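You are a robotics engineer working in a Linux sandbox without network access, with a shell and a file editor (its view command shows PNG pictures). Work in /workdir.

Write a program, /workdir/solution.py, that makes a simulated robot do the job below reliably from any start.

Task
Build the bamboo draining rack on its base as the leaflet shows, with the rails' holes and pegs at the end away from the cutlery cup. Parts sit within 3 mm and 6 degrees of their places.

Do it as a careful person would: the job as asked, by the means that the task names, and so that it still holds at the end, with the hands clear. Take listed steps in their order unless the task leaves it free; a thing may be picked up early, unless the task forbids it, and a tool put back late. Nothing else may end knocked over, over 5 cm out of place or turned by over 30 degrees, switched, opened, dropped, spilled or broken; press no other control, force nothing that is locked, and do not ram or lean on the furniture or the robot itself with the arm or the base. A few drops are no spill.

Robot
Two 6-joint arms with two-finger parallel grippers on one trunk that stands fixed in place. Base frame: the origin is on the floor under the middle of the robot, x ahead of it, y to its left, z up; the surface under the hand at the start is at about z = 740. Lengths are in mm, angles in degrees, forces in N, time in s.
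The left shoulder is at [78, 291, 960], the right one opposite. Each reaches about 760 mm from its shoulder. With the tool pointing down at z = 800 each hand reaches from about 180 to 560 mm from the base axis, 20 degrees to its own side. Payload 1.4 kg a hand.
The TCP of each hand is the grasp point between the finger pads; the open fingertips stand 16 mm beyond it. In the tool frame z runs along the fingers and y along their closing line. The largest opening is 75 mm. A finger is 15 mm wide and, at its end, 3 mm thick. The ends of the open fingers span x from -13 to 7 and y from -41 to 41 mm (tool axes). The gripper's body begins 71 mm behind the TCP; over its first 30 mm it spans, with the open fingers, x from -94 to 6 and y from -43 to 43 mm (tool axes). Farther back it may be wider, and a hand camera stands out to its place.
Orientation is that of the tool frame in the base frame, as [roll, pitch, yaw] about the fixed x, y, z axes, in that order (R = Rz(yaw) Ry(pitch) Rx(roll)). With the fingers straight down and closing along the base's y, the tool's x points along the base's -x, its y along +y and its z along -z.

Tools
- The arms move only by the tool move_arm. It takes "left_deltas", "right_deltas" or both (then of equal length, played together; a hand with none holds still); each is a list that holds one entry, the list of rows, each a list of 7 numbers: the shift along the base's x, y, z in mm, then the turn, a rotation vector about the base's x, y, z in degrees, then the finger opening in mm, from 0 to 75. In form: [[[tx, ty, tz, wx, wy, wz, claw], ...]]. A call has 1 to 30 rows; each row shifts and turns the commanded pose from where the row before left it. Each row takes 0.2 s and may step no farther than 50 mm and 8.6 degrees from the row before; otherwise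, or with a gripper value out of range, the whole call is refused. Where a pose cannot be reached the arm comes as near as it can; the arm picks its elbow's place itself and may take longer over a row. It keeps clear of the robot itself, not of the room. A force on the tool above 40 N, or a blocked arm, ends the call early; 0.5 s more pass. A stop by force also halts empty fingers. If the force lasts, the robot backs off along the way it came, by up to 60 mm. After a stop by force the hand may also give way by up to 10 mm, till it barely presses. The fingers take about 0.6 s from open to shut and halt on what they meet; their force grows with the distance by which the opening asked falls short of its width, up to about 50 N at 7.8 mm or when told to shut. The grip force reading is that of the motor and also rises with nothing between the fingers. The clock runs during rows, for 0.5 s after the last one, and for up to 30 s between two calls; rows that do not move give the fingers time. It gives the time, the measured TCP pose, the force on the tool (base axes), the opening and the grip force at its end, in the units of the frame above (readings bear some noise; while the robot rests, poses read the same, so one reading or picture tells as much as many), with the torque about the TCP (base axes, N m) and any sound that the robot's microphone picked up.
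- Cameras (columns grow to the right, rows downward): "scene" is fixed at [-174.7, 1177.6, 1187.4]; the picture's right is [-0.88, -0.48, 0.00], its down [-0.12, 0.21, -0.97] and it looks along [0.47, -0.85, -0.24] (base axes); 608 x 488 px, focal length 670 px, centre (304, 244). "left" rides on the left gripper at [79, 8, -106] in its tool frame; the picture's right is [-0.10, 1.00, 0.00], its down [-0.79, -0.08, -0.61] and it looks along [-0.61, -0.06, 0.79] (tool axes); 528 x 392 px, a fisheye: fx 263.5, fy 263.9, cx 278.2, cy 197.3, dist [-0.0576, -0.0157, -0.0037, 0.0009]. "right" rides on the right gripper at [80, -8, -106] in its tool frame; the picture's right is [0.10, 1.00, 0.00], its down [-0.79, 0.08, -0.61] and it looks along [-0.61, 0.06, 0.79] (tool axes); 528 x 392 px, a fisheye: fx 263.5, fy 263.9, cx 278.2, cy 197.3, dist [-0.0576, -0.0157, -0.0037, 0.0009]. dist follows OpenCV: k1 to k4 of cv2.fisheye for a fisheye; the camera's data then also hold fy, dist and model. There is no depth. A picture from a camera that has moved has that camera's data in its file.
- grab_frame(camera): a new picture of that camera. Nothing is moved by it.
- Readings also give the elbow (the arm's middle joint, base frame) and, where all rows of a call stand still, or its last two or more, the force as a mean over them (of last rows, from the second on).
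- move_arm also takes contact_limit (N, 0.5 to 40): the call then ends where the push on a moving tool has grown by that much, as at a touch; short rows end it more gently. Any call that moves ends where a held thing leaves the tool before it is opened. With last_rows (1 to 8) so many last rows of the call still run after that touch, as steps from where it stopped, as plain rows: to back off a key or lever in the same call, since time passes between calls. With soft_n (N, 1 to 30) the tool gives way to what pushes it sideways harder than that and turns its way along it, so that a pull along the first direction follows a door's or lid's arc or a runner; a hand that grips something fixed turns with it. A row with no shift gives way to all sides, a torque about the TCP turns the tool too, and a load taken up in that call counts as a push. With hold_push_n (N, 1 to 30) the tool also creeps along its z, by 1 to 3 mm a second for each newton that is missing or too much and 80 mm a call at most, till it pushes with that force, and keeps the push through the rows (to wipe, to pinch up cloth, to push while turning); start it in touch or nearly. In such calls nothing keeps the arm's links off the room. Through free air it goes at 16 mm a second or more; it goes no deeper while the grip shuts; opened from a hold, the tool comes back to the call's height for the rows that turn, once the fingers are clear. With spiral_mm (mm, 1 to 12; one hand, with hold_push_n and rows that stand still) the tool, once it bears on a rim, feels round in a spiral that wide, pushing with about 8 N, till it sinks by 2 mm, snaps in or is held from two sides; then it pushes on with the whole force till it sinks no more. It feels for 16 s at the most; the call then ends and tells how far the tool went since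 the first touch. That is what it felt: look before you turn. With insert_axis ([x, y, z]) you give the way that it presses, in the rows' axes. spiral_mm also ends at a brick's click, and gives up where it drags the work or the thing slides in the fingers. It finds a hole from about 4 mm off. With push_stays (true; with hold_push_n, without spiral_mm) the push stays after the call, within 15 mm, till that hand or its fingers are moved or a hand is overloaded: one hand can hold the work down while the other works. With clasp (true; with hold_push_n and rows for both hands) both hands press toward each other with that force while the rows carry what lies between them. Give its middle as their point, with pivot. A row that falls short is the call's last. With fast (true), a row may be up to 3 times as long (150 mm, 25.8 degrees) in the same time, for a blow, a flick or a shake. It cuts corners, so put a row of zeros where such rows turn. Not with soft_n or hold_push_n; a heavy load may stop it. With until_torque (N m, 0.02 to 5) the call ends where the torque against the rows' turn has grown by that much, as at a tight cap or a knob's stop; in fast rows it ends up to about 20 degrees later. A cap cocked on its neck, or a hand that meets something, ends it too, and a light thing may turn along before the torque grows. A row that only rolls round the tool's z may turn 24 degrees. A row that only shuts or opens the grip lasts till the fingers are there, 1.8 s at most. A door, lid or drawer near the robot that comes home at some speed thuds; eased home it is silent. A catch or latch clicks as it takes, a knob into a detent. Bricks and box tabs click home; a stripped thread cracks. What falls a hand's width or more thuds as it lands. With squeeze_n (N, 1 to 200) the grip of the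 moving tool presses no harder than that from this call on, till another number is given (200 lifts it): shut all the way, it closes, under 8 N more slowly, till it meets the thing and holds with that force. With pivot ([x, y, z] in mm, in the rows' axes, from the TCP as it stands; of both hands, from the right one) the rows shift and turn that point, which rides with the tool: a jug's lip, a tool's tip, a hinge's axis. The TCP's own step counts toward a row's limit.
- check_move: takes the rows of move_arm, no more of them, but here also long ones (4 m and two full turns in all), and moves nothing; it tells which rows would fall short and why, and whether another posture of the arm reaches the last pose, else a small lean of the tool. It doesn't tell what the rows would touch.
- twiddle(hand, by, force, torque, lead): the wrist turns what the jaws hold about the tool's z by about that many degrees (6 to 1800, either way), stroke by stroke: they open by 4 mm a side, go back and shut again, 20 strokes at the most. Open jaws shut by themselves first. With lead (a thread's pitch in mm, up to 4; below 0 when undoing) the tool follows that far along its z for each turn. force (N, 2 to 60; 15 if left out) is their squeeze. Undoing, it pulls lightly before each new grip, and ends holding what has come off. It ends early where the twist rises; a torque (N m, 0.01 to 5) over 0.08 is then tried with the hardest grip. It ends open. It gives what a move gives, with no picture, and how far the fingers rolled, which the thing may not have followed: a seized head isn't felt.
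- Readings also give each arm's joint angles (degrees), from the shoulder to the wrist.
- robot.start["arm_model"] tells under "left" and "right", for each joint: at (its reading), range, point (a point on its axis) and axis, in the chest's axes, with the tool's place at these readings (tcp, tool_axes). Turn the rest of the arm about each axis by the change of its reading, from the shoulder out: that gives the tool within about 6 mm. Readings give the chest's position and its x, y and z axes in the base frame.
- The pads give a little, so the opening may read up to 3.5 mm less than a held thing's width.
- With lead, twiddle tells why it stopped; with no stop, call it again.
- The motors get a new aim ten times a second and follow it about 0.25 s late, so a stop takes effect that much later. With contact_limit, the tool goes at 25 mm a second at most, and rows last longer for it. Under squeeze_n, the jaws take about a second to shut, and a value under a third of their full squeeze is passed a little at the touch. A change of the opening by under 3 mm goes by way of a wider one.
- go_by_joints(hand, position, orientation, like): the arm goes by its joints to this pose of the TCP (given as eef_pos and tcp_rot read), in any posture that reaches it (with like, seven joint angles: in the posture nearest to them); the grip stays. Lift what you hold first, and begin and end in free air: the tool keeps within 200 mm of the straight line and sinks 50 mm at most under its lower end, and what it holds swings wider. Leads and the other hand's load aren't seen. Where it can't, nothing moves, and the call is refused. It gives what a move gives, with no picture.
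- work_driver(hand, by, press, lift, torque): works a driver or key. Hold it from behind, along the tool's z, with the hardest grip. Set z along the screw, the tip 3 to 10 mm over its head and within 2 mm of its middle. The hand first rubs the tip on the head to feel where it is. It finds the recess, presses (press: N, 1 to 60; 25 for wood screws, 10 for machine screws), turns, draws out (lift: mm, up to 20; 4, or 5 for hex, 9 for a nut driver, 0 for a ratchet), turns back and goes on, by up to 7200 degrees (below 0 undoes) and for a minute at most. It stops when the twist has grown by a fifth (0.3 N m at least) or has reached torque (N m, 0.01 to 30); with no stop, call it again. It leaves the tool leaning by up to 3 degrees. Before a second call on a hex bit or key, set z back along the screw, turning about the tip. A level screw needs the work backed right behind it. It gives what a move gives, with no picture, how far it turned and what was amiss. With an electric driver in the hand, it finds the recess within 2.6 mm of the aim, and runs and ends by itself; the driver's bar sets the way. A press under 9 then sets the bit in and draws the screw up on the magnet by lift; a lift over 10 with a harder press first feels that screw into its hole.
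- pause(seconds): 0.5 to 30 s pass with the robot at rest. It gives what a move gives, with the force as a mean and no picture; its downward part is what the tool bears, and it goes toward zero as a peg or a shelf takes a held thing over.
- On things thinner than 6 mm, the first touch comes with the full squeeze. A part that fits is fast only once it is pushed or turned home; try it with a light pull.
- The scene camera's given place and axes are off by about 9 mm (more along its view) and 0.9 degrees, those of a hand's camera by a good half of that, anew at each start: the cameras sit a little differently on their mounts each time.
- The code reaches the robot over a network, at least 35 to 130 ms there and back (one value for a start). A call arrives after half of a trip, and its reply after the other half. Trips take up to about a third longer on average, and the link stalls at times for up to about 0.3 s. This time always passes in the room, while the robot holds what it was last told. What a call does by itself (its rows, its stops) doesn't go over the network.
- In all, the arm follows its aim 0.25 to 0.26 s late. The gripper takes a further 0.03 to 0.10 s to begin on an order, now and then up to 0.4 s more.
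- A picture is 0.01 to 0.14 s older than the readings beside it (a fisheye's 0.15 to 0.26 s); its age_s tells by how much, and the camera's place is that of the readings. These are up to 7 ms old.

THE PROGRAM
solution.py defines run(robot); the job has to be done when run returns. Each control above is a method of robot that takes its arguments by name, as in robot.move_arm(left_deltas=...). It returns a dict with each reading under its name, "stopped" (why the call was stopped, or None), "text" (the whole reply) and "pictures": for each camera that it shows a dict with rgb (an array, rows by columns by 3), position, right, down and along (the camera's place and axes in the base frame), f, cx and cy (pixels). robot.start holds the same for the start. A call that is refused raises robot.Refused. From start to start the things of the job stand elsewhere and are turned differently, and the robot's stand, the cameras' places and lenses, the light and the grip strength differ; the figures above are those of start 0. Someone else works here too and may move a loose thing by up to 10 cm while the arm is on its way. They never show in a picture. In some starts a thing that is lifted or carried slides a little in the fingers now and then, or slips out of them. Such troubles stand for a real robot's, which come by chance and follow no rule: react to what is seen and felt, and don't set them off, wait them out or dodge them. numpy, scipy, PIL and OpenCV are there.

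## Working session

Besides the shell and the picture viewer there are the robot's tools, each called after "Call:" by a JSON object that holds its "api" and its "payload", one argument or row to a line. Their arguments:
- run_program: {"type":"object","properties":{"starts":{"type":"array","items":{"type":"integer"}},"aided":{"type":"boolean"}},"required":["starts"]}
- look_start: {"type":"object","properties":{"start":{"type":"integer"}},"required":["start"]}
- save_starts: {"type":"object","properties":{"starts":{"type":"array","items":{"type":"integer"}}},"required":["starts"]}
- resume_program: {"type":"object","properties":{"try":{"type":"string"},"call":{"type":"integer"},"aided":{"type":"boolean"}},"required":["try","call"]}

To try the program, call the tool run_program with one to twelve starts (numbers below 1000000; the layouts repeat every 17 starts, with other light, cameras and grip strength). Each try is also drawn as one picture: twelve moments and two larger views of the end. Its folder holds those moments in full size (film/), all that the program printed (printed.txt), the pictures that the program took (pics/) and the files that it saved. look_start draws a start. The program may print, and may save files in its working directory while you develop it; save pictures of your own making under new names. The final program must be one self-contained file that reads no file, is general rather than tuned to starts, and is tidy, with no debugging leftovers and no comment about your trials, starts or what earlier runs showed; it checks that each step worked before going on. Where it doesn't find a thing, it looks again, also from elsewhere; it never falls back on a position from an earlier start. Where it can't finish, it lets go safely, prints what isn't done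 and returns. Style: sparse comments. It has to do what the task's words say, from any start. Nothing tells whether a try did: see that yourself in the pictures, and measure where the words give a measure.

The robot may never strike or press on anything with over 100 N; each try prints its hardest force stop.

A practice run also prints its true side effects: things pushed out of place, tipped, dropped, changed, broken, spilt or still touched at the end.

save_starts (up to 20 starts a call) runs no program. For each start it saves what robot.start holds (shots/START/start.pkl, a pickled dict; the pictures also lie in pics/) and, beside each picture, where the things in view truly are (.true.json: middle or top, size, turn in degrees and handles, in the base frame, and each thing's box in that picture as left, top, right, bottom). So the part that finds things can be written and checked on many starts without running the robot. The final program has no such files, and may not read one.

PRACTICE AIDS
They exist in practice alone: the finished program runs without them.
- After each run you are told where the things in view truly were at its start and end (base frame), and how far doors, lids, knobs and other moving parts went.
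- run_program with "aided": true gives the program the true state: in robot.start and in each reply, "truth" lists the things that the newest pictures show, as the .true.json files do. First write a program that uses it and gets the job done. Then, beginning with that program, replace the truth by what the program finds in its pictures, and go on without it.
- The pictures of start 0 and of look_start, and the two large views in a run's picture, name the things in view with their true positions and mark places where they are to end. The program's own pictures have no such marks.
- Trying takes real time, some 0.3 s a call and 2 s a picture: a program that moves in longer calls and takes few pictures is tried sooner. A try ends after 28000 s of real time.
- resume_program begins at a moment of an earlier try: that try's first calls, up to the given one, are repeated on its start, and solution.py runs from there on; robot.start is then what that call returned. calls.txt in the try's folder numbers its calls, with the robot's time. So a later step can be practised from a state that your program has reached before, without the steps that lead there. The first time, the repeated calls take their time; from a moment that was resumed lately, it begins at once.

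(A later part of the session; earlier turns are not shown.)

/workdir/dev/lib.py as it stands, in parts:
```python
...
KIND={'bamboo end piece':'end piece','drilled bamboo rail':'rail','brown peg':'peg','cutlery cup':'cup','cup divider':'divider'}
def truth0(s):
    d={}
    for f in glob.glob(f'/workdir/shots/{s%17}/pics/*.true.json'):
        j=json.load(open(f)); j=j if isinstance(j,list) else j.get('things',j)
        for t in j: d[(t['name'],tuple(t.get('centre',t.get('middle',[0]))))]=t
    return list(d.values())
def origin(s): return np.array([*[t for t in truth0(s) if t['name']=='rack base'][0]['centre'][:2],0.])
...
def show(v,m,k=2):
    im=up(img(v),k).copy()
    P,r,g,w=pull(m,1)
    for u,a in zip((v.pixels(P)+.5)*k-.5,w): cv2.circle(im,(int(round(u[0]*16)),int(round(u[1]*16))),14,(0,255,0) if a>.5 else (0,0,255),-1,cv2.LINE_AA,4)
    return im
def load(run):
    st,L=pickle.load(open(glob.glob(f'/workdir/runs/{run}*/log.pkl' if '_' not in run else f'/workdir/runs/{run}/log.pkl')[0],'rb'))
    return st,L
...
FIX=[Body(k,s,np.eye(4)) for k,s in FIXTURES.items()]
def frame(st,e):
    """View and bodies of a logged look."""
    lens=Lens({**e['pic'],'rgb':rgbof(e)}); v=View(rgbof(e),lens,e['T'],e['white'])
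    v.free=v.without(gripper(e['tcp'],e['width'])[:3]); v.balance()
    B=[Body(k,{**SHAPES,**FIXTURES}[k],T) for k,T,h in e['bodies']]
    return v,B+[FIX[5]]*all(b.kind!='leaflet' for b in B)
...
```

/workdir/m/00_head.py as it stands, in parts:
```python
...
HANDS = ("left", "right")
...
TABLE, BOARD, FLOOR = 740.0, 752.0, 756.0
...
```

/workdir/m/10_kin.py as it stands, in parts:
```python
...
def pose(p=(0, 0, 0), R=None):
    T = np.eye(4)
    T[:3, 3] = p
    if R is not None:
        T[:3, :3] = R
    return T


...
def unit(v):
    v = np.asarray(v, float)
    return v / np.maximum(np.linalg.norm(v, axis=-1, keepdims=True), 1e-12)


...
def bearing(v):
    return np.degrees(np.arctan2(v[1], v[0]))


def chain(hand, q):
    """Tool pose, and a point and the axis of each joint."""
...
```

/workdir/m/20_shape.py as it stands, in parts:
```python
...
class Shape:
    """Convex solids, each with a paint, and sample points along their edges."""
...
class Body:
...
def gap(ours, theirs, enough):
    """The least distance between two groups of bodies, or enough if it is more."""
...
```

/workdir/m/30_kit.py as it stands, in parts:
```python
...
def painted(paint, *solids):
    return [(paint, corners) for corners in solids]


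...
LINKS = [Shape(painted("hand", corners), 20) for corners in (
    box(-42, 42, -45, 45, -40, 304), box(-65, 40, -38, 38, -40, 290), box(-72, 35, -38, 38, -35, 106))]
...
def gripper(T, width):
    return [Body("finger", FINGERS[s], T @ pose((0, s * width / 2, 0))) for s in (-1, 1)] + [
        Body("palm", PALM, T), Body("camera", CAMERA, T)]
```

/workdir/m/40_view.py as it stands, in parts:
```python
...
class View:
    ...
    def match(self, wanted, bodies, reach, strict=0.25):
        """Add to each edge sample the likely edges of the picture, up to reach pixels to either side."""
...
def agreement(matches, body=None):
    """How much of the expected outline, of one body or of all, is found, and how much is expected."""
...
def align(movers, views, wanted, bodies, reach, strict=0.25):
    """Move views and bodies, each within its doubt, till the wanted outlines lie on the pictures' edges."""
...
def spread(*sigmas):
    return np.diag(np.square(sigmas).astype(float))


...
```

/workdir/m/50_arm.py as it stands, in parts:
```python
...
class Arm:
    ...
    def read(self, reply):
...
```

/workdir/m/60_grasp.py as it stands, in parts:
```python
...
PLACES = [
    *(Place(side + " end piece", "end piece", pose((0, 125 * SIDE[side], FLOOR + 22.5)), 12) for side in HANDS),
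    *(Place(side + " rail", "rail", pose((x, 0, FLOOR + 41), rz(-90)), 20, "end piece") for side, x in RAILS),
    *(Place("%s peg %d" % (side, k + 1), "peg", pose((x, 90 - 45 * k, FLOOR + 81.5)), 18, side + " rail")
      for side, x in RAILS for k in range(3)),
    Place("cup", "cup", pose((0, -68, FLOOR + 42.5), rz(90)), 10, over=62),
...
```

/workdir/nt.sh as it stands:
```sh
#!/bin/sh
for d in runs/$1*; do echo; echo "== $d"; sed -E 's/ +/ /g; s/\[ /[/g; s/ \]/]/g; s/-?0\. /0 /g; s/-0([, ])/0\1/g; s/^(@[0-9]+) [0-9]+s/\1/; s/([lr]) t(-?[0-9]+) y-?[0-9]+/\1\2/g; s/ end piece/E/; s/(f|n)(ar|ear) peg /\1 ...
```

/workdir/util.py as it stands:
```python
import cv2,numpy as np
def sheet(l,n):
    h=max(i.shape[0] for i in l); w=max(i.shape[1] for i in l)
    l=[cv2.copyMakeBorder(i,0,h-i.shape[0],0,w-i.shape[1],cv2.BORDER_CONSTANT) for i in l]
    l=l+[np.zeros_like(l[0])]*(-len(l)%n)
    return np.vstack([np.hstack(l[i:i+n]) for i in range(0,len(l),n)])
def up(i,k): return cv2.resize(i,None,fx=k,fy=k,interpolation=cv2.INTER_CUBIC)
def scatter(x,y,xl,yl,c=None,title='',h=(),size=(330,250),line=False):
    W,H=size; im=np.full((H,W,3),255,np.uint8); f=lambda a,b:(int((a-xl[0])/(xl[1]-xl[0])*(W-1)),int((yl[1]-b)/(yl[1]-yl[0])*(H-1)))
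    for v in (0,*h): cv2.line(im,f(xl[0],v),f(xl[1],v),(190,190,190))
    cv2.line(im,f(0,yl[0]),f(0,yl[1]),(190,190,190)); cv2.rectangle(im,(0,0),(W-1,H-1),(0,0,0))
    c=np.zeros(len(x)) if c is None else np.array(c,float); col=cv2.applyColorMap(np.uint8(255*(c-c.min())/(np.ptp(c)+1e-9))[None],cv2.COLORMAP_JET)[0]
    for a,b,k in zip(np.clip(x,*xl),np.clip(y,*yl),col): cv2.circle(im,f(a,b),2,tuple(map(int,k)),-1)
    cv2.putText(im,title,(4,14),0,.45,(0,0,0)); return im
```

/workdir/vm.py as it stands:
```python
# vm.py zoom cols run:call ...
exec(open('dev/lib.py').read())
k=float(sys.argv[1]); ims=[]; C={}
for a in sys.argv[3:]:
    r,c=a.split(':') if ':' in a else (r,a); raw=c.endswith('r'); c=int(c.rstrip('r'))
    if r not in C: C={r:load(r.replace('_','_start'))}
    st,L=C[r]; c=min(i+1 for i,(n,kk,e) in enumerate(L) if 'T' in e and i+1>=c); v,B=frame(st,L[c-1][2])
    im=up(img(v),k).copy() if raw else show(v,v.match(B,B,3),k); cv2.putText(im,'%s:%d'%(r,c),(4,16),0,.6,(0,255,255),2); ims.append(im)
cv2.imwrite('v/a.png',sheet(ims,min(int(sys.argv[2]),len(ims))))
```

Call:
{"api": "run_program", "payload": {
  "starts": [53,55,57,58,61,62,64,65,66,67],
  "aided": true
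}}

```text
start 53: the program ran to its end; ended at 620 s after 336 calls; force stops 0; side effects: none; picture: runs/014_start53/film.png
truly, at the start (base frame, mm): bamboo end piece middle [371.0, -395.0, 762.0], turned -12.0 degrees; drilled bamboo rail middle [454.0, 225.0, 768.0], turned 0.0 degrees; brown peg middle [519.0, -190.0, 794.0], turned 90.0 degrees; brown peg middle [574.0, -190.0, 794.0], turned 90.0 degrees; brown peg middle [519.0, -240.0, 794.0], turned 90.0 degrees; bamboo end piece middle [277.0, -239.0, 762.0], turned -96.0 degrees; drilled bamboo rail middle [454.0, 300.0, 768.0], turned 0.0 degrees; brown peg middle [574.0, -240.0, 794.0], turned 90.0 degrees; brown peg middle [519.0, -290.0, 794.0], turned 90.0 degrees; brown peg middle [574.0, -290.0, 794.0], turned 90.0 degrees; cutlery cup middle [364.0, -310.0, 794.0], turned -90.0 degrees; cup divider middle [439.0, -310.0, 804.0], turned -90.0 degrees; rack base middle [474.0, 15.0, 760.0], turned -90.0 degrees; white parts board middle [454.0, 15.0, 755.0], turned -90.0 degrees
truly, at the end (base frame, mm): bamboo end piece middle [475.0, 141.0, 778.0], turned 0.0 degrees; drilled bamboo rail middle [433.0, 15.0, 797.0], turned -90.0 degrees; brown peg middle [517.0, 61.0, 837.0], turned 120.0 degrees; brown peg middle [517.0, 106.0, 837.0], turned 120.0 degrees; brown peg middle [433.0, 106.0, 837.0], turned 120.0 degrees; bamboo end piece middle [475.0, -109.0, 778.0], turned 180.0 degrees; drilled bamboo rail middle [517.0, 16.0, 797.0], turned -90.0 degrees; brown peg middle [433.0, 15.0, 837.0], turned 150.0 degrees; brown peg middle [517.0, 16.0, 837.0], turned 135.0 degrees; brown peg middle [433.0, 60.0, 837.0], turned 150.0 degrees; cutlery cup middle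 [474.0, -53.0, 798.0], turned 90.0 degrees; cup divider middle [473.0, -53.0, 812.0], turned 0.0 degrees
no end piece was found
the rail isn't where it was
cpu 59 s, sim 620 s, calls 336

start 55: the program ran to its end; ended at 338 s after 154 calls; force stops 0; side effects: drain rail1 is still touched; picture: runs/014_start55/film.png
truly, at the start (base frame, mm): bamboo end piece middle [339.0, -35.0, 774.0], turned -180.0 degrees; drilled bamboo rail middle [404.0, 375.0, 768.0], turned 0.0 degrees; brown peg middle [469.0, -40.0, 794.0], turned 90.0 degrees; brown peg middle [524.0, -40.0, 794.0], turned 90.0 degrees; brown peg middle [469.0, -90.0, 794.0], turned 90.0 degrees; bamboo end piece middle [268.0, 233.0, 774.0], turned -82.0 degrees; drilled bamboo rail middle [455.0, 456.0, 768.0], turned 169.0 degrees; brown peg middle [524.0, -90.0, 794.0], turned 90.0 degrees; brown peg middle [469.0, -140.0, 794.0], turned 90.0 degrees; brown peg middle [524.0, -140.0, 794.0], turned 90.0 degrees; cutlery cup middle [314.0, -160.0, 794.0], turned -90.0 degrees; cup divider middle [389.0, -160.0, 804.0], turned -90.0 degrees; rack base middle [424.0, 165.0, 760.0], turned -90.0 degrees; white parts board middle [404.0, 165.0, 755.0], turned -90.0 degrees; rack leaflet middle [703.0, 131.0, 873.0], turned -84.0 degrees
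truly, at the end (base frame, mm): bamboo end piece middle [424.0, 40.0, 778.0], turned 180.0 degrees; drilled bamboo rail middle [382.0, 166.0, 797.0], turned -90.0 degrees; brown peg middle [469.0, -40.0, 794.0], turned 90.0 degrees; brown peg middle [524.0, -40.0, 794.0], turned 90.0 degrees; brown peg middle [469.0, -90.0, 794.0], turned 90.0 degrees; bamboo end piece middle [424.0, 290.0, 778.0], turned 0.0 degrees; drilled bamboo rail middle [466.0, 210.0, 832.0], turned -90.0 degrees; brown peg middle [524.0, -90.0, 794.0], turned 90.0 degrees; brown peg middle [469.0, -140.0, 794.0], turned 90.0 degrees; brown peg middle [524.0, -140.0, 794.0], turned 90.0 degrees; cutlery cup middle [314.0, -160.0, 794.0], turned -90.0 degrees; cup divider middle [389.0, -160.0, 804.0], turned -90.0 degrees; rack base middle [424.0, 165.0, 760.0], turned -90.0 degrees; white parts board middle [404.0, 165.0, 755.0], turned -90.0 degrees; rack leaflet middle [703.0, 131.0, 873.0], turned -84.0 degrees
STOP 31 stopped in row 7 (left hand): the held thing left the tool; the commanded pose is now the measured one
the end piece slipped out of the left hand
the right arm was stopped: out of reach
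the right arm was stopped: out of reach
the right arm was stopped: out of reach
cpu 32 s, sim 338 s, calls 154

start 57: the program ran to its end; ended at 534 s after 272 calls; force stops 0; side effects: none; picture: runs/014_start57/film.png
truly, at the start (base frame, mm): bamboo end piece middle [301.0, -178.0, 774.0], turned 99.0 degrees; drilled bamboo rail middle [404.0, 175.0, 768.0], turned 0.0 degrees; brown peg middle [469.0, -240.0, 794.0], turned 90.0 degrees; brown peg middle [524.0, -240.0, 794.0], turned 90.0 degrees; brown peg middle [469.0, -290.0, 794.0], turned 90.0 degrees; bamboo end piece middle [432.0, -281.0, 774.0], turned -86.0 degrees; drilled bamboo rail middle [418.0, 270.0, 768.0], turned -176.0 degrees; brown peg middle [524.0, -290.0, 794.0], turned 90.0 degrees; brown peg middle [469.0, -340.0, 794.0], turned 90.0 degrees; brown peg middle [524.0, -340.0, 794.0], turned 90.0 degrees; cutlery cup middle [314.0, -360.0, 794.0], turned -90.0 degrees; cup divider middle [389.0, -360.0, 804.0], turned -90.0 degrees; rack base middle [424.0, -35.0, 760.0], turned -90.0 degrees; white parts board middle [404.0, -35.0, 755.0], turned -90.0 degrees
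truly, at the end (base frame, mm): bamboo end piece middle [425.0, -160.0, 778.0], turned 0.0 degrees; drilled bamboo rail middle [382.0, -35.0, 797.0], turned -90.0 degrees; brown peg middle [382.0, -34.0, 837.0], turned 60.0 degrees; brown peg middle [382.0, 10.0, 837.0], turned 90.0 degrees; brown peg middle [466.0, -35.0, 837.0], turned 105.0 degrees; bamboo end piece middle [425.0, 90.0, 778.0], turned 0.0 degrees; drilled bamboo rail middle [466.0, -35.0, 797.0], turned -90.0 degrees; brown peg middle [467.0, 55.0, 837.0], turned 135.0 degrees; brown peg middle [382.0, 56.0, 837.0], turned 135.0 degrees; brown peg middle [467.0, 10.0, 837.0], turned 105.0 degrees; cutlery cup middle [424.0, -103.0, 798.0], turned 90.0 degrees; cup divider middle [424.0, -103.0, 812.0], turned 0.0 degrees; red napkin middle [612.0, 480.0, 755.0], its own corners [[661.0, 518.0, 741.0], [715.0, 466.0, 741.0], [564.0, 381.0, 746.0], [530.0, 582.0, 741.0]], 35% lying open; white parts board middle [404.0, -35.0, 755.0], turned -90.0 degrees; rack base middle [424.0, -35.0, 760.0], turned -90.0 degrees
cpu 54 s, sim 534 s, calls 272

start 58: the program ran to its end; ended at 580 s after 292 calls; force stops 0; side effects: none; picture: runs/014_start58/film.png
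truly, at the start (base frame, mm): bamboo end piece middle [538.0, -307.0, 746.0], turned 95.0 degrees; drilled bamboo rail middle [354.0, 275.0, 768.0], turned 0.0 degrees; brown peg middle [419.0, -140.0, 794.0], turned 90.0 degrees; brown peg middle [474.0, -140.0, 794.0], turned 90.0 degrees; brown peg middle [419.0, -190.0, 794.0], turned 90.0 degrees; bamboo end piece middle [274.0, -150.0, 774.0], turned 13.0 degrees; drilled bamboo rail middle [321.0, 427.0, 768.0], turned 56.0 degrees; brown peg middle [474.0, -190.0, 794.0], turned 90.0 degrees; brown peg middle [419.0, -240.0, 794.0], turned 90.0 degrees; brown peg middle [474.0, -240.0, 794.0], turned 90.0 degrees; cutlery cup middle [244.0, -267.0, 794.0], turned -169.0 degrees; cup divider middle [339.0, -260.0, 804.0], turned -90.0 degrees; rack base middle [374.0, 65.0, 760.0], turned -90.0 degrees; white parts board middle [354.0, 65.0, 755.0], turned -90.0 degrees; rack leaflet middle [637.0, 32.0, 873.0], turned -91.0 degrees
truly, at the end (base frame, mm): bamboo end piece middle [375.0, 190.0, 778.0], turned 0.0 degrees; drilled bamboo rail middle [417.0, 66.0, 797.0], turned -90.0 degrees; brown peg middle [417.0, 155.0, 837.0], turned 120.0 degrees; brown peg middle [417.0, 111.0, 837.0], turned 120.0 degrees; brown peg middle [417.0, 65.0, 837.0], turned 120.0 degrees; bamboo end piece middle [375.0, -60.0, 778.0], turned 0.0 degrees; drilled bamboo rail middle [333.0, 65.0, 797.0], turned -90.0 degrees; brown peg middle [333.0, 110.0, 837.0], turned 150.0 degrees; brown peg middle [333.0, 155.0, 837.0], turned 135.0 degrees; brown peg middle [333.0, 65.0, 837.0], turned 165.0 degrees; cutlery cup middle [374.0, -2.0, 798.0], turned 90.0 degrees; cup divider middle [374.0, -2.0, 812.0], turned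 -180.0 degrees; red napkin middle [562.0, 580.0, 755.0], its own corners [[611.0, 618.0, 741.0], [665.0, 566.0, 741.0], [514.0, 481.0, 746.0], [480.0, 682.0, 741.0]], 35% lying open; rack base middle [374.0, 65.0, 760.0], turned -90.0 degrees; white parts board middle [354.0, 65.0, 755.0], turned -90.0 degrees
the left arm was stopped: out of reach
cpu 56 s, sim 580 s, calls 292

start 61: the program ran to its end; ended at 541 s after 286 calls; force stops 0; side effects: none; picture: runs/014_start61/film.png
truly, at the start (base frame, mm): bamboo end piece middle [511.0, -308.0, 746.0], turned 26.0 degrees; drilled bamboo rail middle [404.0, 325.0, 768.0], turned 0.0 degrees; brown peg middle [469.0, -90.0, 794.0], turned 90.0 degrees; brown peg middle [524.0, -90.0, 794.0], turned 90.0 degrees; brown peg middle [469.0, -140.0, 794.0], turned 90.0 degrees; bamboo end piece middle [294.0, -81.0, 774.0], turned 23.0 degrees; drilled bamboo rail middle [425.0, 491.0, 768.0], turned -75.0 degrees; brown peg middle [524.0, -140.0, 794.0], turned 90.0 degrees; brown peg middle [469.0, -190.0, 794.0], turned 90.0 degrees; brown peg middle [524.0, -190.0, 794.0], turned 90.0 degrees; cutlery cup middle [314.0, -210.0, 794.0], turned -90.0 degrees; cup divider middle [389.0, -210.0, 804.0], turned -90.0 degrees; rack base middle [424.0, 115.0, 760.0], turned -90.0 degrees; white parts board middle [404.0, 115.0, 755.0], turned -90.0 degrees
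truly, at the end (base frame, mm): bamboo end piece middle [425.0, 240.0, 778.0], turned 0.0 degrees; drilled bamboo rail middle [467.0, 115.0, 797.0], turned -90.0 degrees; brown peg middle [468.0, 205.0, 837.0], turned 122.0 degrees; brown peg middle [468.0, 115.0, 837.0], turned 120.0 degrees; brown peg middle [468.0, 160.0, 837.0], turned 120.0 degrees; bamboo end piece middle [425.0, -10.0, 778.0], turned 0.0 degrees; drilled bamboo rail middle [383.0, 115.0, 797.0], turned -90.0 degrees; brown peg middle [384.0, 205.0, 837.0], turned 90.0 degrees; brown peg middle [384.0, 161.0, 837.0], turned 135.0 degrees; brown peg middle [384.0, 116.0, 837.0], turned 86.0 degrees; cutlery cup middle [425.0, 48.0, 798.0], turned -90.0 degrees; cup divider middle [425.0, 48.0, 812.0], turned -180.0 degrees; rack base middle [425.0, 115.0, 760.0], turned -90.0 degrees; white parts board middle [404.0, 115.0, 755.0], turned -90.0 degrees
cpu 49 s, sim 541 s, calls 286

start 62: the program ran to its end; ended at 511 s after 278 calls; force stops 0; side effects: none; picture: runs/014_start62/film.png
truly, at the start (base frame, mm): bamboo end piece middle [238.0, -12.0, 762.0], turned 92.0 degrees; drilled bamboo rail middle [404.0, 275.0, 768.0], turned 0.0 degrees; brown peg middle [469.0, -140.0, 794.0], turned 90.0 degrees; brown peg middle [524.0, -140.0, 794.0], turned 90.0 degrees; brown peg middle [469.0, -190.0, 794.0], turned 90.0 degrees; bamboo end piece middle [370.0, -355.0, 762.0], turned 177.0 degrees; drilled bamboo rail middle [383.0, 447.0, 767.0], turned 55.0 degrees; brown peg middle [524.0, -190.0, 794.0], turned 90.0 degrees; brown peg middle [469.0, -240.0, 794.0], turned 90.0 degrees; brown peg middle [524.0, -240.0, 794.0], turned 90.0 degrees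; cutlery cup middle [314.0, -260.0, 794.0], turned -90.0 degrees; cup divider middle [389.0, -260.0, 804.0], turned -90.0 degrees; rack base middle [424.0, 65.0, 760.0], turned -90.0 degrees; white parts board middle [404.0, 65.0, 755.0], turned -90.0 degrees; rack leaflet middle [689.0, 1.0, 873.0], turned -89.0 degrees
truly, at the end (base frame, mm): bamboo end piece middle [425.0, 191.0, 778.0], turned 180.0 degrees; drilled bamboo rail middle [383.0, 65.0, 797.0], turned -90.0 degrees; brown peg middle [467.0, 155.0, 837.0], turned 121.0 degrees; brown peg middle [467.0, 65.0, 837.0], turned 135.0 degrees; brown peg middle [467.0, 110.0, 837.0], turned 104.0 degrees; bamboo end piece middle [425.0, -59.0, 778.0], turned 180.0 degrees; drilled bamboo rail middle [467.0, 65.0, 797.0], turned -90.0 degrees; brown peg middle [383.0, 110.0, 837.0], turned 135.0 degrees; brown peg middle [383.0, 155.0, 837.0], turned 135.0 degrees; brown peg middle [383.0, 65.0, 837.0], turned 165.0 degrees; cutlery cup middle [424.0, -3.0, 798.0], turned -90.0 degrees; cup divider middle [424.0, -3.0, 812.0], turned -180.0 degrees; rack base middle [424.0, 65.0, 760.0], turned -90.0 degrees; white parts board middle [404.0, 65.0, 755.0], turned -90.0 degrees
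cpu 49 s, sim 511 s, calls 278

start 64: the program ran to its end; ended at 269 s after 149 calls; force stops 0; side effects: none; picture: runs/014_start64/film.png
truly, at the start (base frame, mm): bamboo end piece middle [278.0, -131.0, 774.0], turned 71.0 degrees; drilled bamboo rail middle [413.0, 233.0, 768.0], turned 163.0 degrees; brown peg middle [469.0, -190.0, 794.0], turned 90.0 degrees; brown peg middle [524.0, -190.0, 794.0], turned 90.0 degrees; brown peg middle [469.0, -240.0, 794.0], turned 90.0 degrees; bamboo end piece middle [621.0, -297.0, 762.0], turned -71.0 degrees; drilled bamboo rail middle [412.0, 359.0, 768.0], turned -6.0 degrees; brown peg middle [524.0, -240.0, 794.0], turned 90.0 degrees; brown peg middle [469.0, -290.0, 794.0], turned 90.0 degrees; brown peg middle [524.0, -290.0, 794.0], turned 90.0 degrees; cutlery cup middle [314.0, -310.0, 794.0], turned -90.0 degrees; cup divider middle [389.0, -310.0, 804.0], turned -90.0 degrees; rack base middle [424.0, 15.0, 760.0], turned -90.0 degrees; white parts board middle [404.0, 15.0, 755.0], turned -90.0 degrees; rack leaflet middle [683.0, 48.0, 873.0], turned -91.0 degrees
truly, at the end (base frame, mm): bamboo end piece middle [424.0, -110.0, 778.0], turned 0.0 degrees; drilled bamboo rail middle [413.0, 233.0, 768.0], turned 163.0 degrees; brown peg middle [469.0, -190.0, 794.0], turned 90.0 degrees; brown peg middle [524.0, -190.0, 794.0], turned 90.0 degrees; brown peg middle [469.0, -240.0, 794.0], turned 90.0 degrees; bamboo end piece middle [621.0, -297.0, 762.0], turned -71.0 degrees; drilled bamboo rail middle [412.0, 359.0, 768.0], turned -6.0 degrees; brown peg middle [524.0, -240.0, 794.0], turned 90.0 degrees; brown peg middle [469.0, -290.0, 794.0], turned 90.0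 degrees; brown peg middle [524.0, -290.0, 794.0], turned 90.0 degrees; cutlery cup middle [314.0, -310.0, 794.0], turned -90.0 degrees; cup divider middle [389.0, -310.0, 804.0], turned -90.0 degrees; white parts board middle [404.0, 15.0, 755.0], turned -90.0 degrees; rack base middle [424.0, 15.0, 760.0], turned -90.0 degrees; rack leaflet middle [683.0, 48.0, 873.0], turned -91.0 degrees; red napkin middle [612.0, 530.0, 755.0], its own corners [[661.0, 568.0, 741.0], [715.0, 516.0, 741.0], [564.0, 431.0, 746.0], [530.0, 632.0, 741.0]], 35% lying open
no end piece was found
no end piece was found
no end piece was found
no end piece was found
cpu 49 s, sim 269 s, calls 149

start 65: the program ran to its end; ended at 555 s after 289 calls; force stops 0; side effects: none; picture: runs/014_start65/film.png
truly, at the start (base frame, mm): bamboo end piece middle [263.0, -69.0, 774.0], turned 180.0 degrees; drilled bamboo rail middle [354.0, 325.0, 768.0], turned 0.0 degrees; brown peg middle [419.0, -90.0, 794.0], turned 90.0 degrees; brown peg middle [474.0, -90.0, 794.0], turned 90.0 degrees; brown peg middle [419.0, -140.0, 794.0], turned 90.0 degrees; bamboo end piece middle [289.0, -140.0, 774.0], turned -180.0 degrees; drilled bamboo rail middle [354.0, 400.0, 768.0], turned 0.0 degrees; brown peg middle [474.0, -140.0, 794.0], turned 90.0 degrees; brown peg middle [419.0, -190.0, 794.0], turned 90.0 degrees; brown peg middle [474.0, -190.0, 794.0], turned 90.0 degrees; cutlery cup middle [226.0, -219.0, 794.0], turned 121.0 degrees; cup divider middle [339.0, -210.0, 804.0], turned -90.0 degrees; rack base middle [374.0, 115.0, 760.0], turned -90.0 degrees; white parts board middle [354.0, 115.0, 755.0], turned -90.0 degrees; rack leaflet middle [661.0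, 102.0, 873.0], turned -97.0 degrees
truly, at the end (base frame, mm): bamboo end piece middle [375.0, 240.0, 778.0], turned -180.0 degrees; drilled bamboo rail middle [417.0, 115.0, 797.0], turned -90.0 degrees; brown peg middle [418.0, 205.0, 837.0], turned 120.0 degrees; brown peg middle [417.0, 160.0, 837.0], turned 120.0 degrees; brown peg middle [417.0, 115.0, 837.0], turned 135.0 degrees; bamboo end piece middle [375.0, -10.0, 778.0], turned -180.0 degrees; drilled bamboo rail middle [333.0, 115.0, 797.0], turned -90.0 degrees; brown peg middle [333.0, 204.0, 837.0], turned 120.0 degrees; brown peg middle [333.0, 159.0, 837.0], turned 135.0 degrees; brown peg middle [333.0, 115.0, 837.0], turned 150.0 degrees; cutlery cup middle [375.0, 46.0, 798.0], turned -90.0 degrees; cup divider middle [375.0, 46.0, 812.0], turned 0.0 degrees; rack base middle [374.0, 115.0, 760.0], turned -90.0 degrees; white parts board middle [354.0, 115.0, 755.0], turned -90.0 degrees; red napkin middle [562.0, 630.0, 755.0], its own corners [[611.0, 669.0, 741.0], [665.0, 616.0, 741.0], [514.0, 531.0, 746.0], [480.0, 732.0, 741.0]], 35% lying open
STOP 53 stopped in row 7 (left hand): the held thing left the tool; the commanded pose is now the measured one
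the end piece slipped out of the left hand
cpu 53 s, sim 555 s, calls 289

start 66: the program ran to its end; ended at 547 s after 304 calls; force stops 0; side effects: none; picture: runs/014_start66/film.png
truly, at the start (base frame, mm): bamboo end piece middle [526.0, -334.0, 762.0], turned -11.0 degrees; drilled bamboo rail middle [404.0, 275.0, 768.0], turned 0.0 degrees; brown peg middle [469.0, -140.0, 794.0], turned 90.0 degrees; brown peg middle [524.0, -140.0, 794.0], turned 90.0 degrees; brown peg middle [469.0, -190.0, 794.0], turned 90.0 degrees; bamboo end piece middle [302.0, -151.0, 774.0], turned 180.0 degrees; drilled bamboo rail middle [404.0, 350.0, 768.0], turned 0.0 degrees; brown peg middle [524.0, -190.0, 794.0], turned 90.0 degrees; brown peg middle [469.0, -240.0, 794.0], turned 90.0 degrees; brown peg middle [524.0, -240.0, 794.0], turned 90.0 degrees; cutlery cup middle [314.0, -260.0, 794.0], turned -90.0 degrees; cup divider middle [389.0, -260.0, 804.0], turned -90.0 degrees; white parts board middle [404.0, 65.0, 755.0], turned -90.0 degrees; rack base middle [424.0, 65.0, 760.0], turned -90.0 degrees
truly, at the end (base frame, mm): bamboo end piece middle [425.0, -60.0, 778.0], turned 0.0 degrees; drilled bamboo rail middle [467.0, 65.0, 797.0], turned -90.0 degrees; brown peg middle [467.0, 155.0, 837.0], turned 121.0 degrees; brown peg middle [467.0, 65.0, 837.0], turned 120.0 degrees; brown peg middle [467.0, 110.0, 837.0], turned 105.0 degrees; bamboo end piece middle [424.0, 190.0, 778.0], turned 0.0 degrees; drilled bamboo rail middle [383.0, 65.0, 797.0], turned -90.0 degrees; brown peg middle [383.0, 110.0, 837.0], turned 150.0 degrees; brown peg middle [383.0, 155.0, 837.0], turned 135.0 degrees; brown peg middle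 [383.0, 64.0, 837.0], turned 135.0 degrees; cutlery cup middle [425.0, -3.0, 798.0], turned -90.0 degrees; cup divider middle [425.0, -3.0, 812.0], turned -180.0 degrees; rack base middle [425.0, 65.0, 760.0], turned -90.0 degrees; white parts board middle [404.0, 65.0, 755.0], turned -90.0 degrees; red napkin middle [612.0, 580.0, 755.0], its own corners [[661.0, 618.0, 741.0], [715.0, 566.0, 741.0], [564.0, 481.0, 746.0], [530.0, 682.0, 741.0]], 35% lying open
cpu 50 s, sim 547 s, calls 304

start 67: the program ran to its end; ended at 200 s after 94 calls; force stops 0; side effects: drain end0 is still touched; picture: runs/014_start67/film.png
truly, at the start (base frame, mm): bamboo end piece middle [389.0, -185.0, 774.0], turned 180.0 degrees; drilled bamboo rail middle [454.0, 225.0, 768.0], turned 0.0 degrees; brown peg middle [519.0, -190.0, 794.0], turned 90.0 degrees; brown peg middle [574.0, -190.0, 794.0], turned 90.0 degrees; brown peg middle [519.0, -240.0, 794.0], turned 90.0 degrees; bamboo end piece middle [290.0, -174.0, 762.0], turned -87.0 degrees; drilled bamboo rail middle [421.0, 294.0, 768.0], turned 14.0 degrees; brown peg middle [574.0, -240.0, 794.0], turned 90.0 degrees; brown peg middle [519.0, -290.0, 794.0], turned 90.0 degrees; brown peg middle [574.0, -290.0, 794.0], turned 90.0 degrees; cutlery cup middle [364.0, -310.0, 794.0], turned -90.0 degrees; cup divider middle [439.0, -310.0, 804.0], turned -90.0 degrees; rack base middle [474.0, 15.0, 760.0], turned -90.0 degrees; white parts board middle [454.0, 15.0, 755.0], turned -90.0 degrees
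truly, at the end (base frame, mm): bamboo end piece middle [427.0, -25.0, 896.0], turned -123.0 degrees; drilled bamboo rail middle [454.0, 225.0, 768.0], turned 0.0 degrees; brown peg middle [519.0, -190.0, 794.0], turned 90.0 degrees; brown peg middle [574.0, -190.0, 794.0], turned 90.0 degrees; brown peg middle [519.0, -240.0, 794.0], turned 90.0 degrees; bamboo end piece middle [474.0, -110.0, 778.0], turned -180.0 degrees; drilled bamboo rail middle [421.0, 294.0, 768.0], turned 14.0 degrees; brown peg middle [574.0, -240.0, 794.0], turned 90.0 degrees; brown peg middle [519.0, -290.0, 794.0], turned 90.0 degrees; brown peg middle [574.0, -290.0, 794.0], turned 90.0 degrees; cutlery cup middle [364.0, -310.0, 794.0], turned -90.0 degrees; cup divider middle [439.0, -310.0, 804.0], turned -90.0 degrees; white parts board middle [454.0, 15.0, 755.0], turned -90.0 degrees; rack base middle [474.0, 15.0, 760.0], turned -90.0 degrees; rack leaflet middle [764.0, 63.0, 873.0], turned -85.0 degrees
the end piece slipped out of the right hand
STOP 31 stopped in row 1 (right hand): the held thing left the tool; the commanded pose is now the measured one
the right arm was stopped: stopped in row 1 (right hand): the held thing left the tool; the commanded pose is now the measured one
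the end piece wasn't seen in the other hand
there is no room to put the end piece down
cpu 33 s, sim 200 s, calls 94
```

```bash
cd /workdir && ./nt.sh 014 200 | sed -E 's/ ok0\.[6-9] //g; s/@[0-9]+ [fn]p[123] 12 [lr][0-9]+>[lr][0-9]+//g; s/stock 4 missing \[\]//g; s/runs.014_start//'; grep -h -o "out of reach, approached.*" runs/014*/calls.txt | head
```

```text
== 53
stock 8 missing ['end piece']  @24 rightE 12 r0>r0 *-1,0 @46  
TROUBLE 46 noE was found stock 4 missing ['end piece'] stock 12 missing []  @74 leftE 62.4 r40>r39 *-1,0 @94 nR 20 l0>l0 *-1,0 @113 fR 20 l30>l29  
TROUBLE 116 the rail isn't where it was   @126 fR 20 l29>l29 *-1,3  *0,-1  *0,0 *-1,2 *-1,1  *0,0 *-1,0  *0,1 *0,1 *0,0  *0,-2 *0,0  *0,-1 *-2,1 @287 cup 52 r10>r9 *-1,-2 *1,0 @310 divider 3 r20>r19 *-1,0stock 2 missing []  OPEN: []  
== 55
stock 8 missing []  @24 leftE 12 l0>l0  
TROUBLE 31 theE slipped out of the left hand   @41 leftE 12 l0>l0 *0,-1 ok0.5  @60 rightE 12 l0>l0 GRIP2 71 [-0.5 -2.5 -0.1] *1,0 ok0.5  @79 nR 20 l0>l0 *0,1 @98 fR 20 l0>l0  
TROUBLE 110 the right arm was stopped: out of reach   @122  
TROUBLE 125 the right arm was stopped: out of reach   @136  
TROUBLE 139 the right arm was stopped: out of reach   @151  
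TROUBLE 154 the right arm was stopped: out of reach  
== 57
stock 8 missing []  @24 rightE 12 r0>r0 *0,0 ok0.5  @43 leftE 62.4 r21>r19 *1,-1 @63 nR 20 l10>l9 *-1,0 @82 fR 20 l-9>l-10 *0,2  *1,-1 *0,0  *0,-1 *0,-1  GRIP2 156 [1. -2.1 -2.7] *1,1 *-1,0  *0,1  GRIP2 196 [-1.5 -2.3 -0.1] *0,0  *0,1 @224 cup 52 r0>r0 *-1,-1 *1,1 @246 divider 3 r9>r9 GRIP2 258 [0.5 -2.1 -0.] *0,0stock 2 missing []  OPEN: []  
== 58
stock 8 missing []  @24 rightE 12 r0>r0 *1,0 @43 leftE 45 r0>r18>l-15>l0 GRIP1 65 [0 -0.7 -1.6] *0,0 ok0.5  @72 nR 20 l0>l0 *0,1 @92 fR 20 l0>l0 *0,0  *0,0  *1,-1 *0,-1  *0,0 *0,0  *0,-1  *-1,1  *0,0 @233 cup 2.3 r9>r10  
TROUBLE 234 the left arm was stopped: out of reach   @244 cup 2.3 r9>r10 *1,-1 @266 divider 3 r9>r10 *-1,0stock 2 missing []  OPEN: []  
== 61
stock 8 missing []  @24 rightE 12 r0>r0 *-1,1 ok0.5  @42 leftE 17.2 r10>r50>l-14>l0 *-1,-1 @77 fR 20 l10>l9 *-1,1 @96 nR 20 l-5>l-10 *0,1  *1,-1 *0,0  *0,0 *-1,-1  *0,1  *-1,0  *1,0 *0,-1  GRIP2 231 [1.9 -1.8 -5.] *1,0 *1,-1 @241 cup 2.3 r20>r20 *1,0 @260 divider 3 r29>r29 *1,-1stock 2 missing []  OPEN: []  
== 62
stock 8 missing []  @24 rightE 12 r0>r0 GRIP2 34 [-0.6 -2.4 0.1] *-1,1 @42 leftE 12 l0>l0 *-2,-1 ok0.5  @61 nR 20 l0>l0 *-1,0 @80 fR 20 l-4>l0 *0,0  *2,-2 *0,0  *0,1  GRIP2 155 [-2.7 -1.3 -0.7] *0,0 *-1,1 GRIP2 162 [1.9 4. 0.4] *0,-1 *1,0  *-1,2 *1,-2  *-2,0  *0,0 @231 cup 52 r10>r9 *-2,-2 *0,0 @252 divider 3 r19>r19 *1,-1stock 2 missing []  OPEN: []  
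== 64
stock 8 missing ['end piece']  @24 rightE 12 r0>r0 *0,-2 @43  
TROUBLE 43 noE was found stock 4 missing ['end piece'] stock 12 missing ['end piece']  @71  
TROUBLE 71 noE was found stock 4 missing ['end piece'] stock 12 missing ['end piece']  @97  
TROUBLE 97 noE was found stock 4 missing ['end piece'] stock 12 missing ['end piece']  @123  
TROUBLE 123 noE was found stock 4 missing ['end piece'] stock 12 missing ['end piece']  @149  
TROUBLE 149 noE was found  
== 65
stock 8 missing []  @24 leftE 12 l0>l0 *0,0 @43 rightE 12 l0>l0  
TROUBLE 53 theE slipped out of the left hand   @63 rightE 12 r-1>r0 *0,0 @81 nR 20 l0>l0 *1,1 @101 fR 20 l0>l0 *0,1  *-1,0  *-1,-1  *0,0  *0,0  *0,-1  *0,3 *-2,1 @243 cup 2.3 l29>l30 *-1,-1 @264 divider 3 l40>l39 *-1,-1stock 2 missing []  OPEN: []  
== 66
stock 8 missing []  @24 rightE 12 r0>r0 GRIP2 34 [-0.4 -3.1 -0.3] *0,-1 @42 leftE 12 l0>l0 *0,0 @64 nR 20 l0>l0 *0,0 @83 fR 20 l10>l9 *0,0  GRIP2 116 [-2.1 -1.2 0.3] *2,-1 *1,0 *0,-1  *4,-3 *0,0 *1,0 *0,0  GRIP2 173 [-2.5 0.5 1.] *1,0 *0,-1  *-2,1  GRIP2 216 [-6.5 1.2 4.8] *0,-1 *0,0 GRIP2 224 [2.1 -3.1 -2.9] *1,-1 *-1,1 *0,1 *-2,1  *1,0 *0,1 @259 cup 52 r10>r9 *0,1 @278 divider 3 r19>r19 *1,0stock 2 missing []  OPEN: []  
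== 67
stock 8 missing []  @24 rightE 12 r0>r0  
TROUBLE 30 theE slipped out of the right hand  
TROUBLE 31 the right arm was stopped: stopped in row 1 (right hand): the held thing left the tool; the commanded pose is now the measured one   @41 rightE 12 r0>r0 *0,-1 @61 leftE 45 r19>r57>l72>l0  
TROUBLE 74 theE wasn't seen in the other hand   @85  
TROUBLE 85 there is no room to put theE down   @94  
TROUBLE 94 there is no room to put theE down  
```

```bash
cd /workdir && cat > t19.py <<'E'
exec(open('dev/lib.py').read())
names=['f','f','palm','cam','upper','fore','wrist']
def bod(h,q,w):
    T, points, axes = chain(h, q)
    links = [Body("link", shape, pose(p, np.c_[np.cross(axes[1], z), axes[1], z])) for shape, p, z in zip(LINKS, points[1:], unit(np.diff(points[1:5], axis=0)))]
    return gripper(T,w)+links
for f in sorted(glob.glob('runs/%s*/log.pkl'%sys.argv[1])):
    st,L=pickle.load(open(f,'rb'))
    for i,(n,k,e) in enumerate(L):
        if 'out of reach' not in e['text']: continue
        Q=[np.delete(e[h+'_joint angles'],2) for h in HANDS]
        A,B=(bod(h,q,e[h+'_gripper_width']) for h,q in zip(HANDS,Q))
        G=np.array([[gap([a],[b],80) for b in B] for a in A]); a,b=np.unravel_index(G.argmin(),G.shape)
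        print(f[5:-8],i+1,[l[:5]+l[55:] for l in e['text'].split('\n') if 'out of' in l],len(list(k.values())[0][0]),names[a],names[b],round(G.min()),*Q)
E
python t19.py 014; ls runs/014_start55/film
```

```text
014_start55 110 ['rightan: row 15 (row 15: the arm would meet the other arm; short by 5.0 mm and 0.0 degrees)'] 17 upper wrist 35 [ 13.2  36.3  88.2  54.4  90.5 103.9] [ 61.8  25.9  76.2  47.  115.1  39.6]
014_start55 125 ['rightan: row 15 (row 15: the arm would meet the other arm; short by 7.0 mm and 1.0 degrees)'] 17 upper wrist 33 [ 13.4  36.   88.2  54.4  90.7 103.7] [ 61.5  26.3  74.9  48.6 114.8  39.6]
014_start55 139 ['rightan: row 15 (row 15: the arm would meet the other arm; short by 11.0 mm and 1.0 degrees)'] 17 upper wrist 32 [ 13.4  35.7  88.7  53.9  90.8 103.6] [ 61.4  26.3  74.3  49.4 115.   40.2]
014_start55 154 ['rightan: row 16 (row 16: the arm would meet the other arm; short by 10.0 mm and 1.0 degrees)'] 17 upper wrist 32 [ 13.3  36.   88.2  54.2  90.9 103.6] [ 61.5  26.5  74.8  48.1 114.9  39.4]
014_start58 234 ['left n: row 12 (row 12: the arm would meet the other arm; short by 4.0 mm and 1.0 degrees)'] 25 palm palm 16 [ 48.  -14.3 118.3  81.7 125.1  58.3] [ 54.7  41.5  61.2  66.1  82.8 -33.3]
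00_0s.png
01_18s.png
02_54s.png
03_73s.png
04_100s.png
05_120s.png
06_136s.png
07_161s.png
08_190s.png
09_237s.png
10_288s.png
11_338s.png
```

```bash
cd /workdir && cat > mvd.py <<'E'
# things that moved while no hand was near
exec(open('dev/lib.py').read())
for f in sorted(glob.glob('runs/%s*/log.pkl'%sys.argv[1])):
    st,L=pickle.load(open(f,'rb')); s=int(f.split('start')[1].split('/')[0]); o=origin(s)
    known=[(t['name'],np.array(t['centre'])) for t in truth0(s) if 'centre' in t]; out=[]
    for i,(n,k,e) in enumerate(L):
        if 'T' not in e or not e['truth']: continue
        for t in e['truth']:
            if 'centre' not in t: continue
            p=np.array(t['centre']); d=min([np.linalg.norm(p-q) for nm,q in known if nm==t['name']],default=0)
            if d>6:
                known.append((t['name'],p)); kind=KIND.get(t['name'])
                if any(h and k==kind for k,T,h in e['bodies']) or any(pl.kind==kind and np.linalg.norm(pl.T[:3,3]-(p-o))<5 for pl in PLACES): continue
                out.append('%d %s %s t%d y%d d%d'%(i+1,t['name'][-7:],(p-o).astype(int),t['tilt'],t['yaw'],d))
    print(f[5:-8],' | '.join(out))
E
python mvd.py 01[34]; python - <<'E'
exec(open('/workdir/dev/lib.py').read())
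for s in range(17):
    t=[t for t in truth0(s) if 'leaflet' in t['name']]
    if t: print(s,(t[0]['centre']-origin(s))[:2],t[0]['yaw'],t[0]['size'] if s<3 else '',end='; ')
E
python vm.py 0.8 3 014_53:116 014_67:71 74 014_64:22 24 014_53:18
```

```text
013_start0 59 d piece [-186 -498  961] t19 y71 d290
013_start29 
013_start39 95 oo rail [-20 201 762] t90 y-1 d10 | 104 oo rail [ -5 208 885] t91 y-37 d117 | 106 oo rail [ -5 231 889] t91 y42 d23 | 109 oo rail [-82 287 953] t90 y21 d114 | 114 oo rail [-53  53 908] t90 y-17 d163 | 116 oo rail [-22 236 909] t90 y5 d26 | 118 oo rail [-34 400 908] t90 y22 d130 | 132 oo rail [-53 341 792] t16 y58 d84
013_start42 
014_start53 116 oo rail [-15 337 768] t0 y1 d52
014_start55 120 oo rail [-83 243 977] t3 y-160 d220
014_start57 
014_start58 
014_start61 
014_start62 
014_start64 
014_start65 56 d piece [ -57 -109  790] t2 y-57 d93
014_start66 
014_start67 34 d piece [ -95 -173  758] t90 y178 d32 | 83 d piece [-139 -425  958] t90 y160 d295
0 [250. -23.] -91.0 [420.0, 193.0, 265.0]; 1 [268.  85.] -94.0 [420.0, 193.0, 265.0]; 4 [280. -35.] -84.0 ; 5 [289.  -3.] -80.0 ; 7 [263. -33.] -91.0 ; 10 [284. -18.] -81.0 ; 11 [265. -64.] -89.0 ; 13 [259.  33.] -91.0 ; 14 [287. -13.] -97.0 ; 
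```

View /workdir/v/a.png

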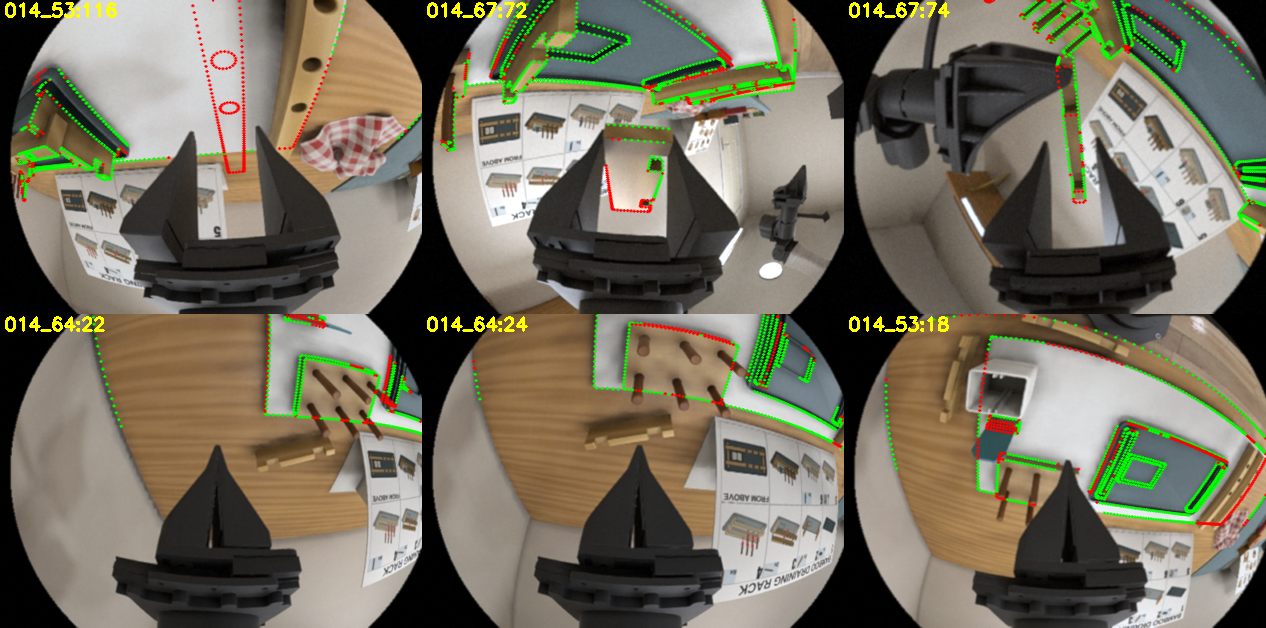

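```bash
cd /workdir && cat >> dev/lib.py <<'E'
def viewsof(run,a=0,b=24):
    st,L=load(run); V=[frame(st,e)[0] for n,k,e in L[a:b] if 'T' in e and e['fit']]
    return V
E
cat > t23.py <<'E'
exec(open('dev/lib.py').read())
S=Shape(painted("board", np.array([(x, y, TABLE + z) for x, z in ((-96, 0), (38, 265), (96, 0)) for y in (-210, 210)])), 12, lambda P: P[:,0]<39)
ims=[]
for run in sys.argv[1:]:
    run=run.replace('_','_start'); V=viewsof(run); s=int(run.split('start')[1]); t0=time.time()
    st,L=load(run); t=[t for n,k,e in L if 'T' in e for t in e['truth'] if 'leaflet' in t['name']][0]
    R=[]
    for y in range(-75,100,30):
        b=Body('leaflet',S,pose((270,y,0)),spread(20,20,.1,.1,.1,6))
        f,ex=agreement(align([b],V,[b],FIX[:5]+[b],24)); R.append((f/ex,f,b))
    R.sort(key=lambda r:-r[0]); b=R[0][2]
    print(run,[(round(r[0],2),round(r[1])) for r in R[:4]],b.T[:2,3]-(t['centre']-origin(s))[:2],round(bearing(b.T[:,0])-t['yaw']-90,1),round(time.time()-t0))
    if len(ims)<6: ims+=[show(v,v.match([b],FIX[:5]+[b],3),.8) for v in (V[0],V[3],V[7])]
cv2.imwrite('v/a.png',sheet(ims,3))
E
python t23.py 014_64 014_53 014_55 014_57 014_58 014_61 014_62 014_65 014_66 014_67 013_0
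```

```text
014_start64 [(np.float64(0.72), 332), (np.float64(0.72), 332), (np.float64(0.72), 331), (np.float64(0.72), 331)] [2.41 1.62] -0.5 0
014_start53 [(np.float64(0.73), 346), (np.float64(0.73), 346), (np.float64(0.73), 345), (np.float64(0.73), 345)] [3.36 2.16] 0.3 0
014_start55 [(np.float64(0.74), 341), (np.float64(0.74), 341), (np.float64(0.74), 341), (np.float64(0.58), 260)] [ 4.67 -0.83] -0.2 0
014_start57 [(np.float64(0.7), 314), (np.float64(0.7), 314), (np.float64(0.7), 313), (np.float64(0.7), 314)] [3.98 0.98] 0.3 0
014_start58 [(np.float64(0.71), 325), (np.float64(0.71), 325), (np.float64(0.71), 325), (np.float64(0.71), 324)] [2.1  0.93] -0.5 0
014_start61 [(np.float64(0.77), 315), (np.float64(0.77), 315), (np.float64(0.77), 315), (np.float64(0.77), 315)] [ 3.49 -0.28] -0.4 0
014_start62 [(np.float64(0.72), 310), (np.float64(0.72), 310), (np.float64(0.52), 215), (np.float64(0.37), 169)] [ 3.1  -1.17] -0.1 0
014_start65 [(np.float64(0.73), 326), (np.float64(0.73), 326), (np.float64(0.73), 326), (np.float64(0.72), 325)] [ 1.57 -0.38] 0.1 0
014_start66 [(np.float64(0.75), 328), (np.float64(0.75), 328), (np.float64(0.75), 328), (np.float64(0.74), 326)] [ 1.25 -0.55] -0.6 0
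014_start67 [(np.float64(0.72), 384), (np.float64(0.72), 384), (np.float64(0.72), 384), (np.float64(0.72), 383)] [4.46 1.13] 0.1 0
013_start0 [(np.float64(0.7), 367), (np.float64(0.7), 367), (np.float64(0.7), 367), (np.float64(0.7), 366)] [3.18 1.55] 0.1 0
```

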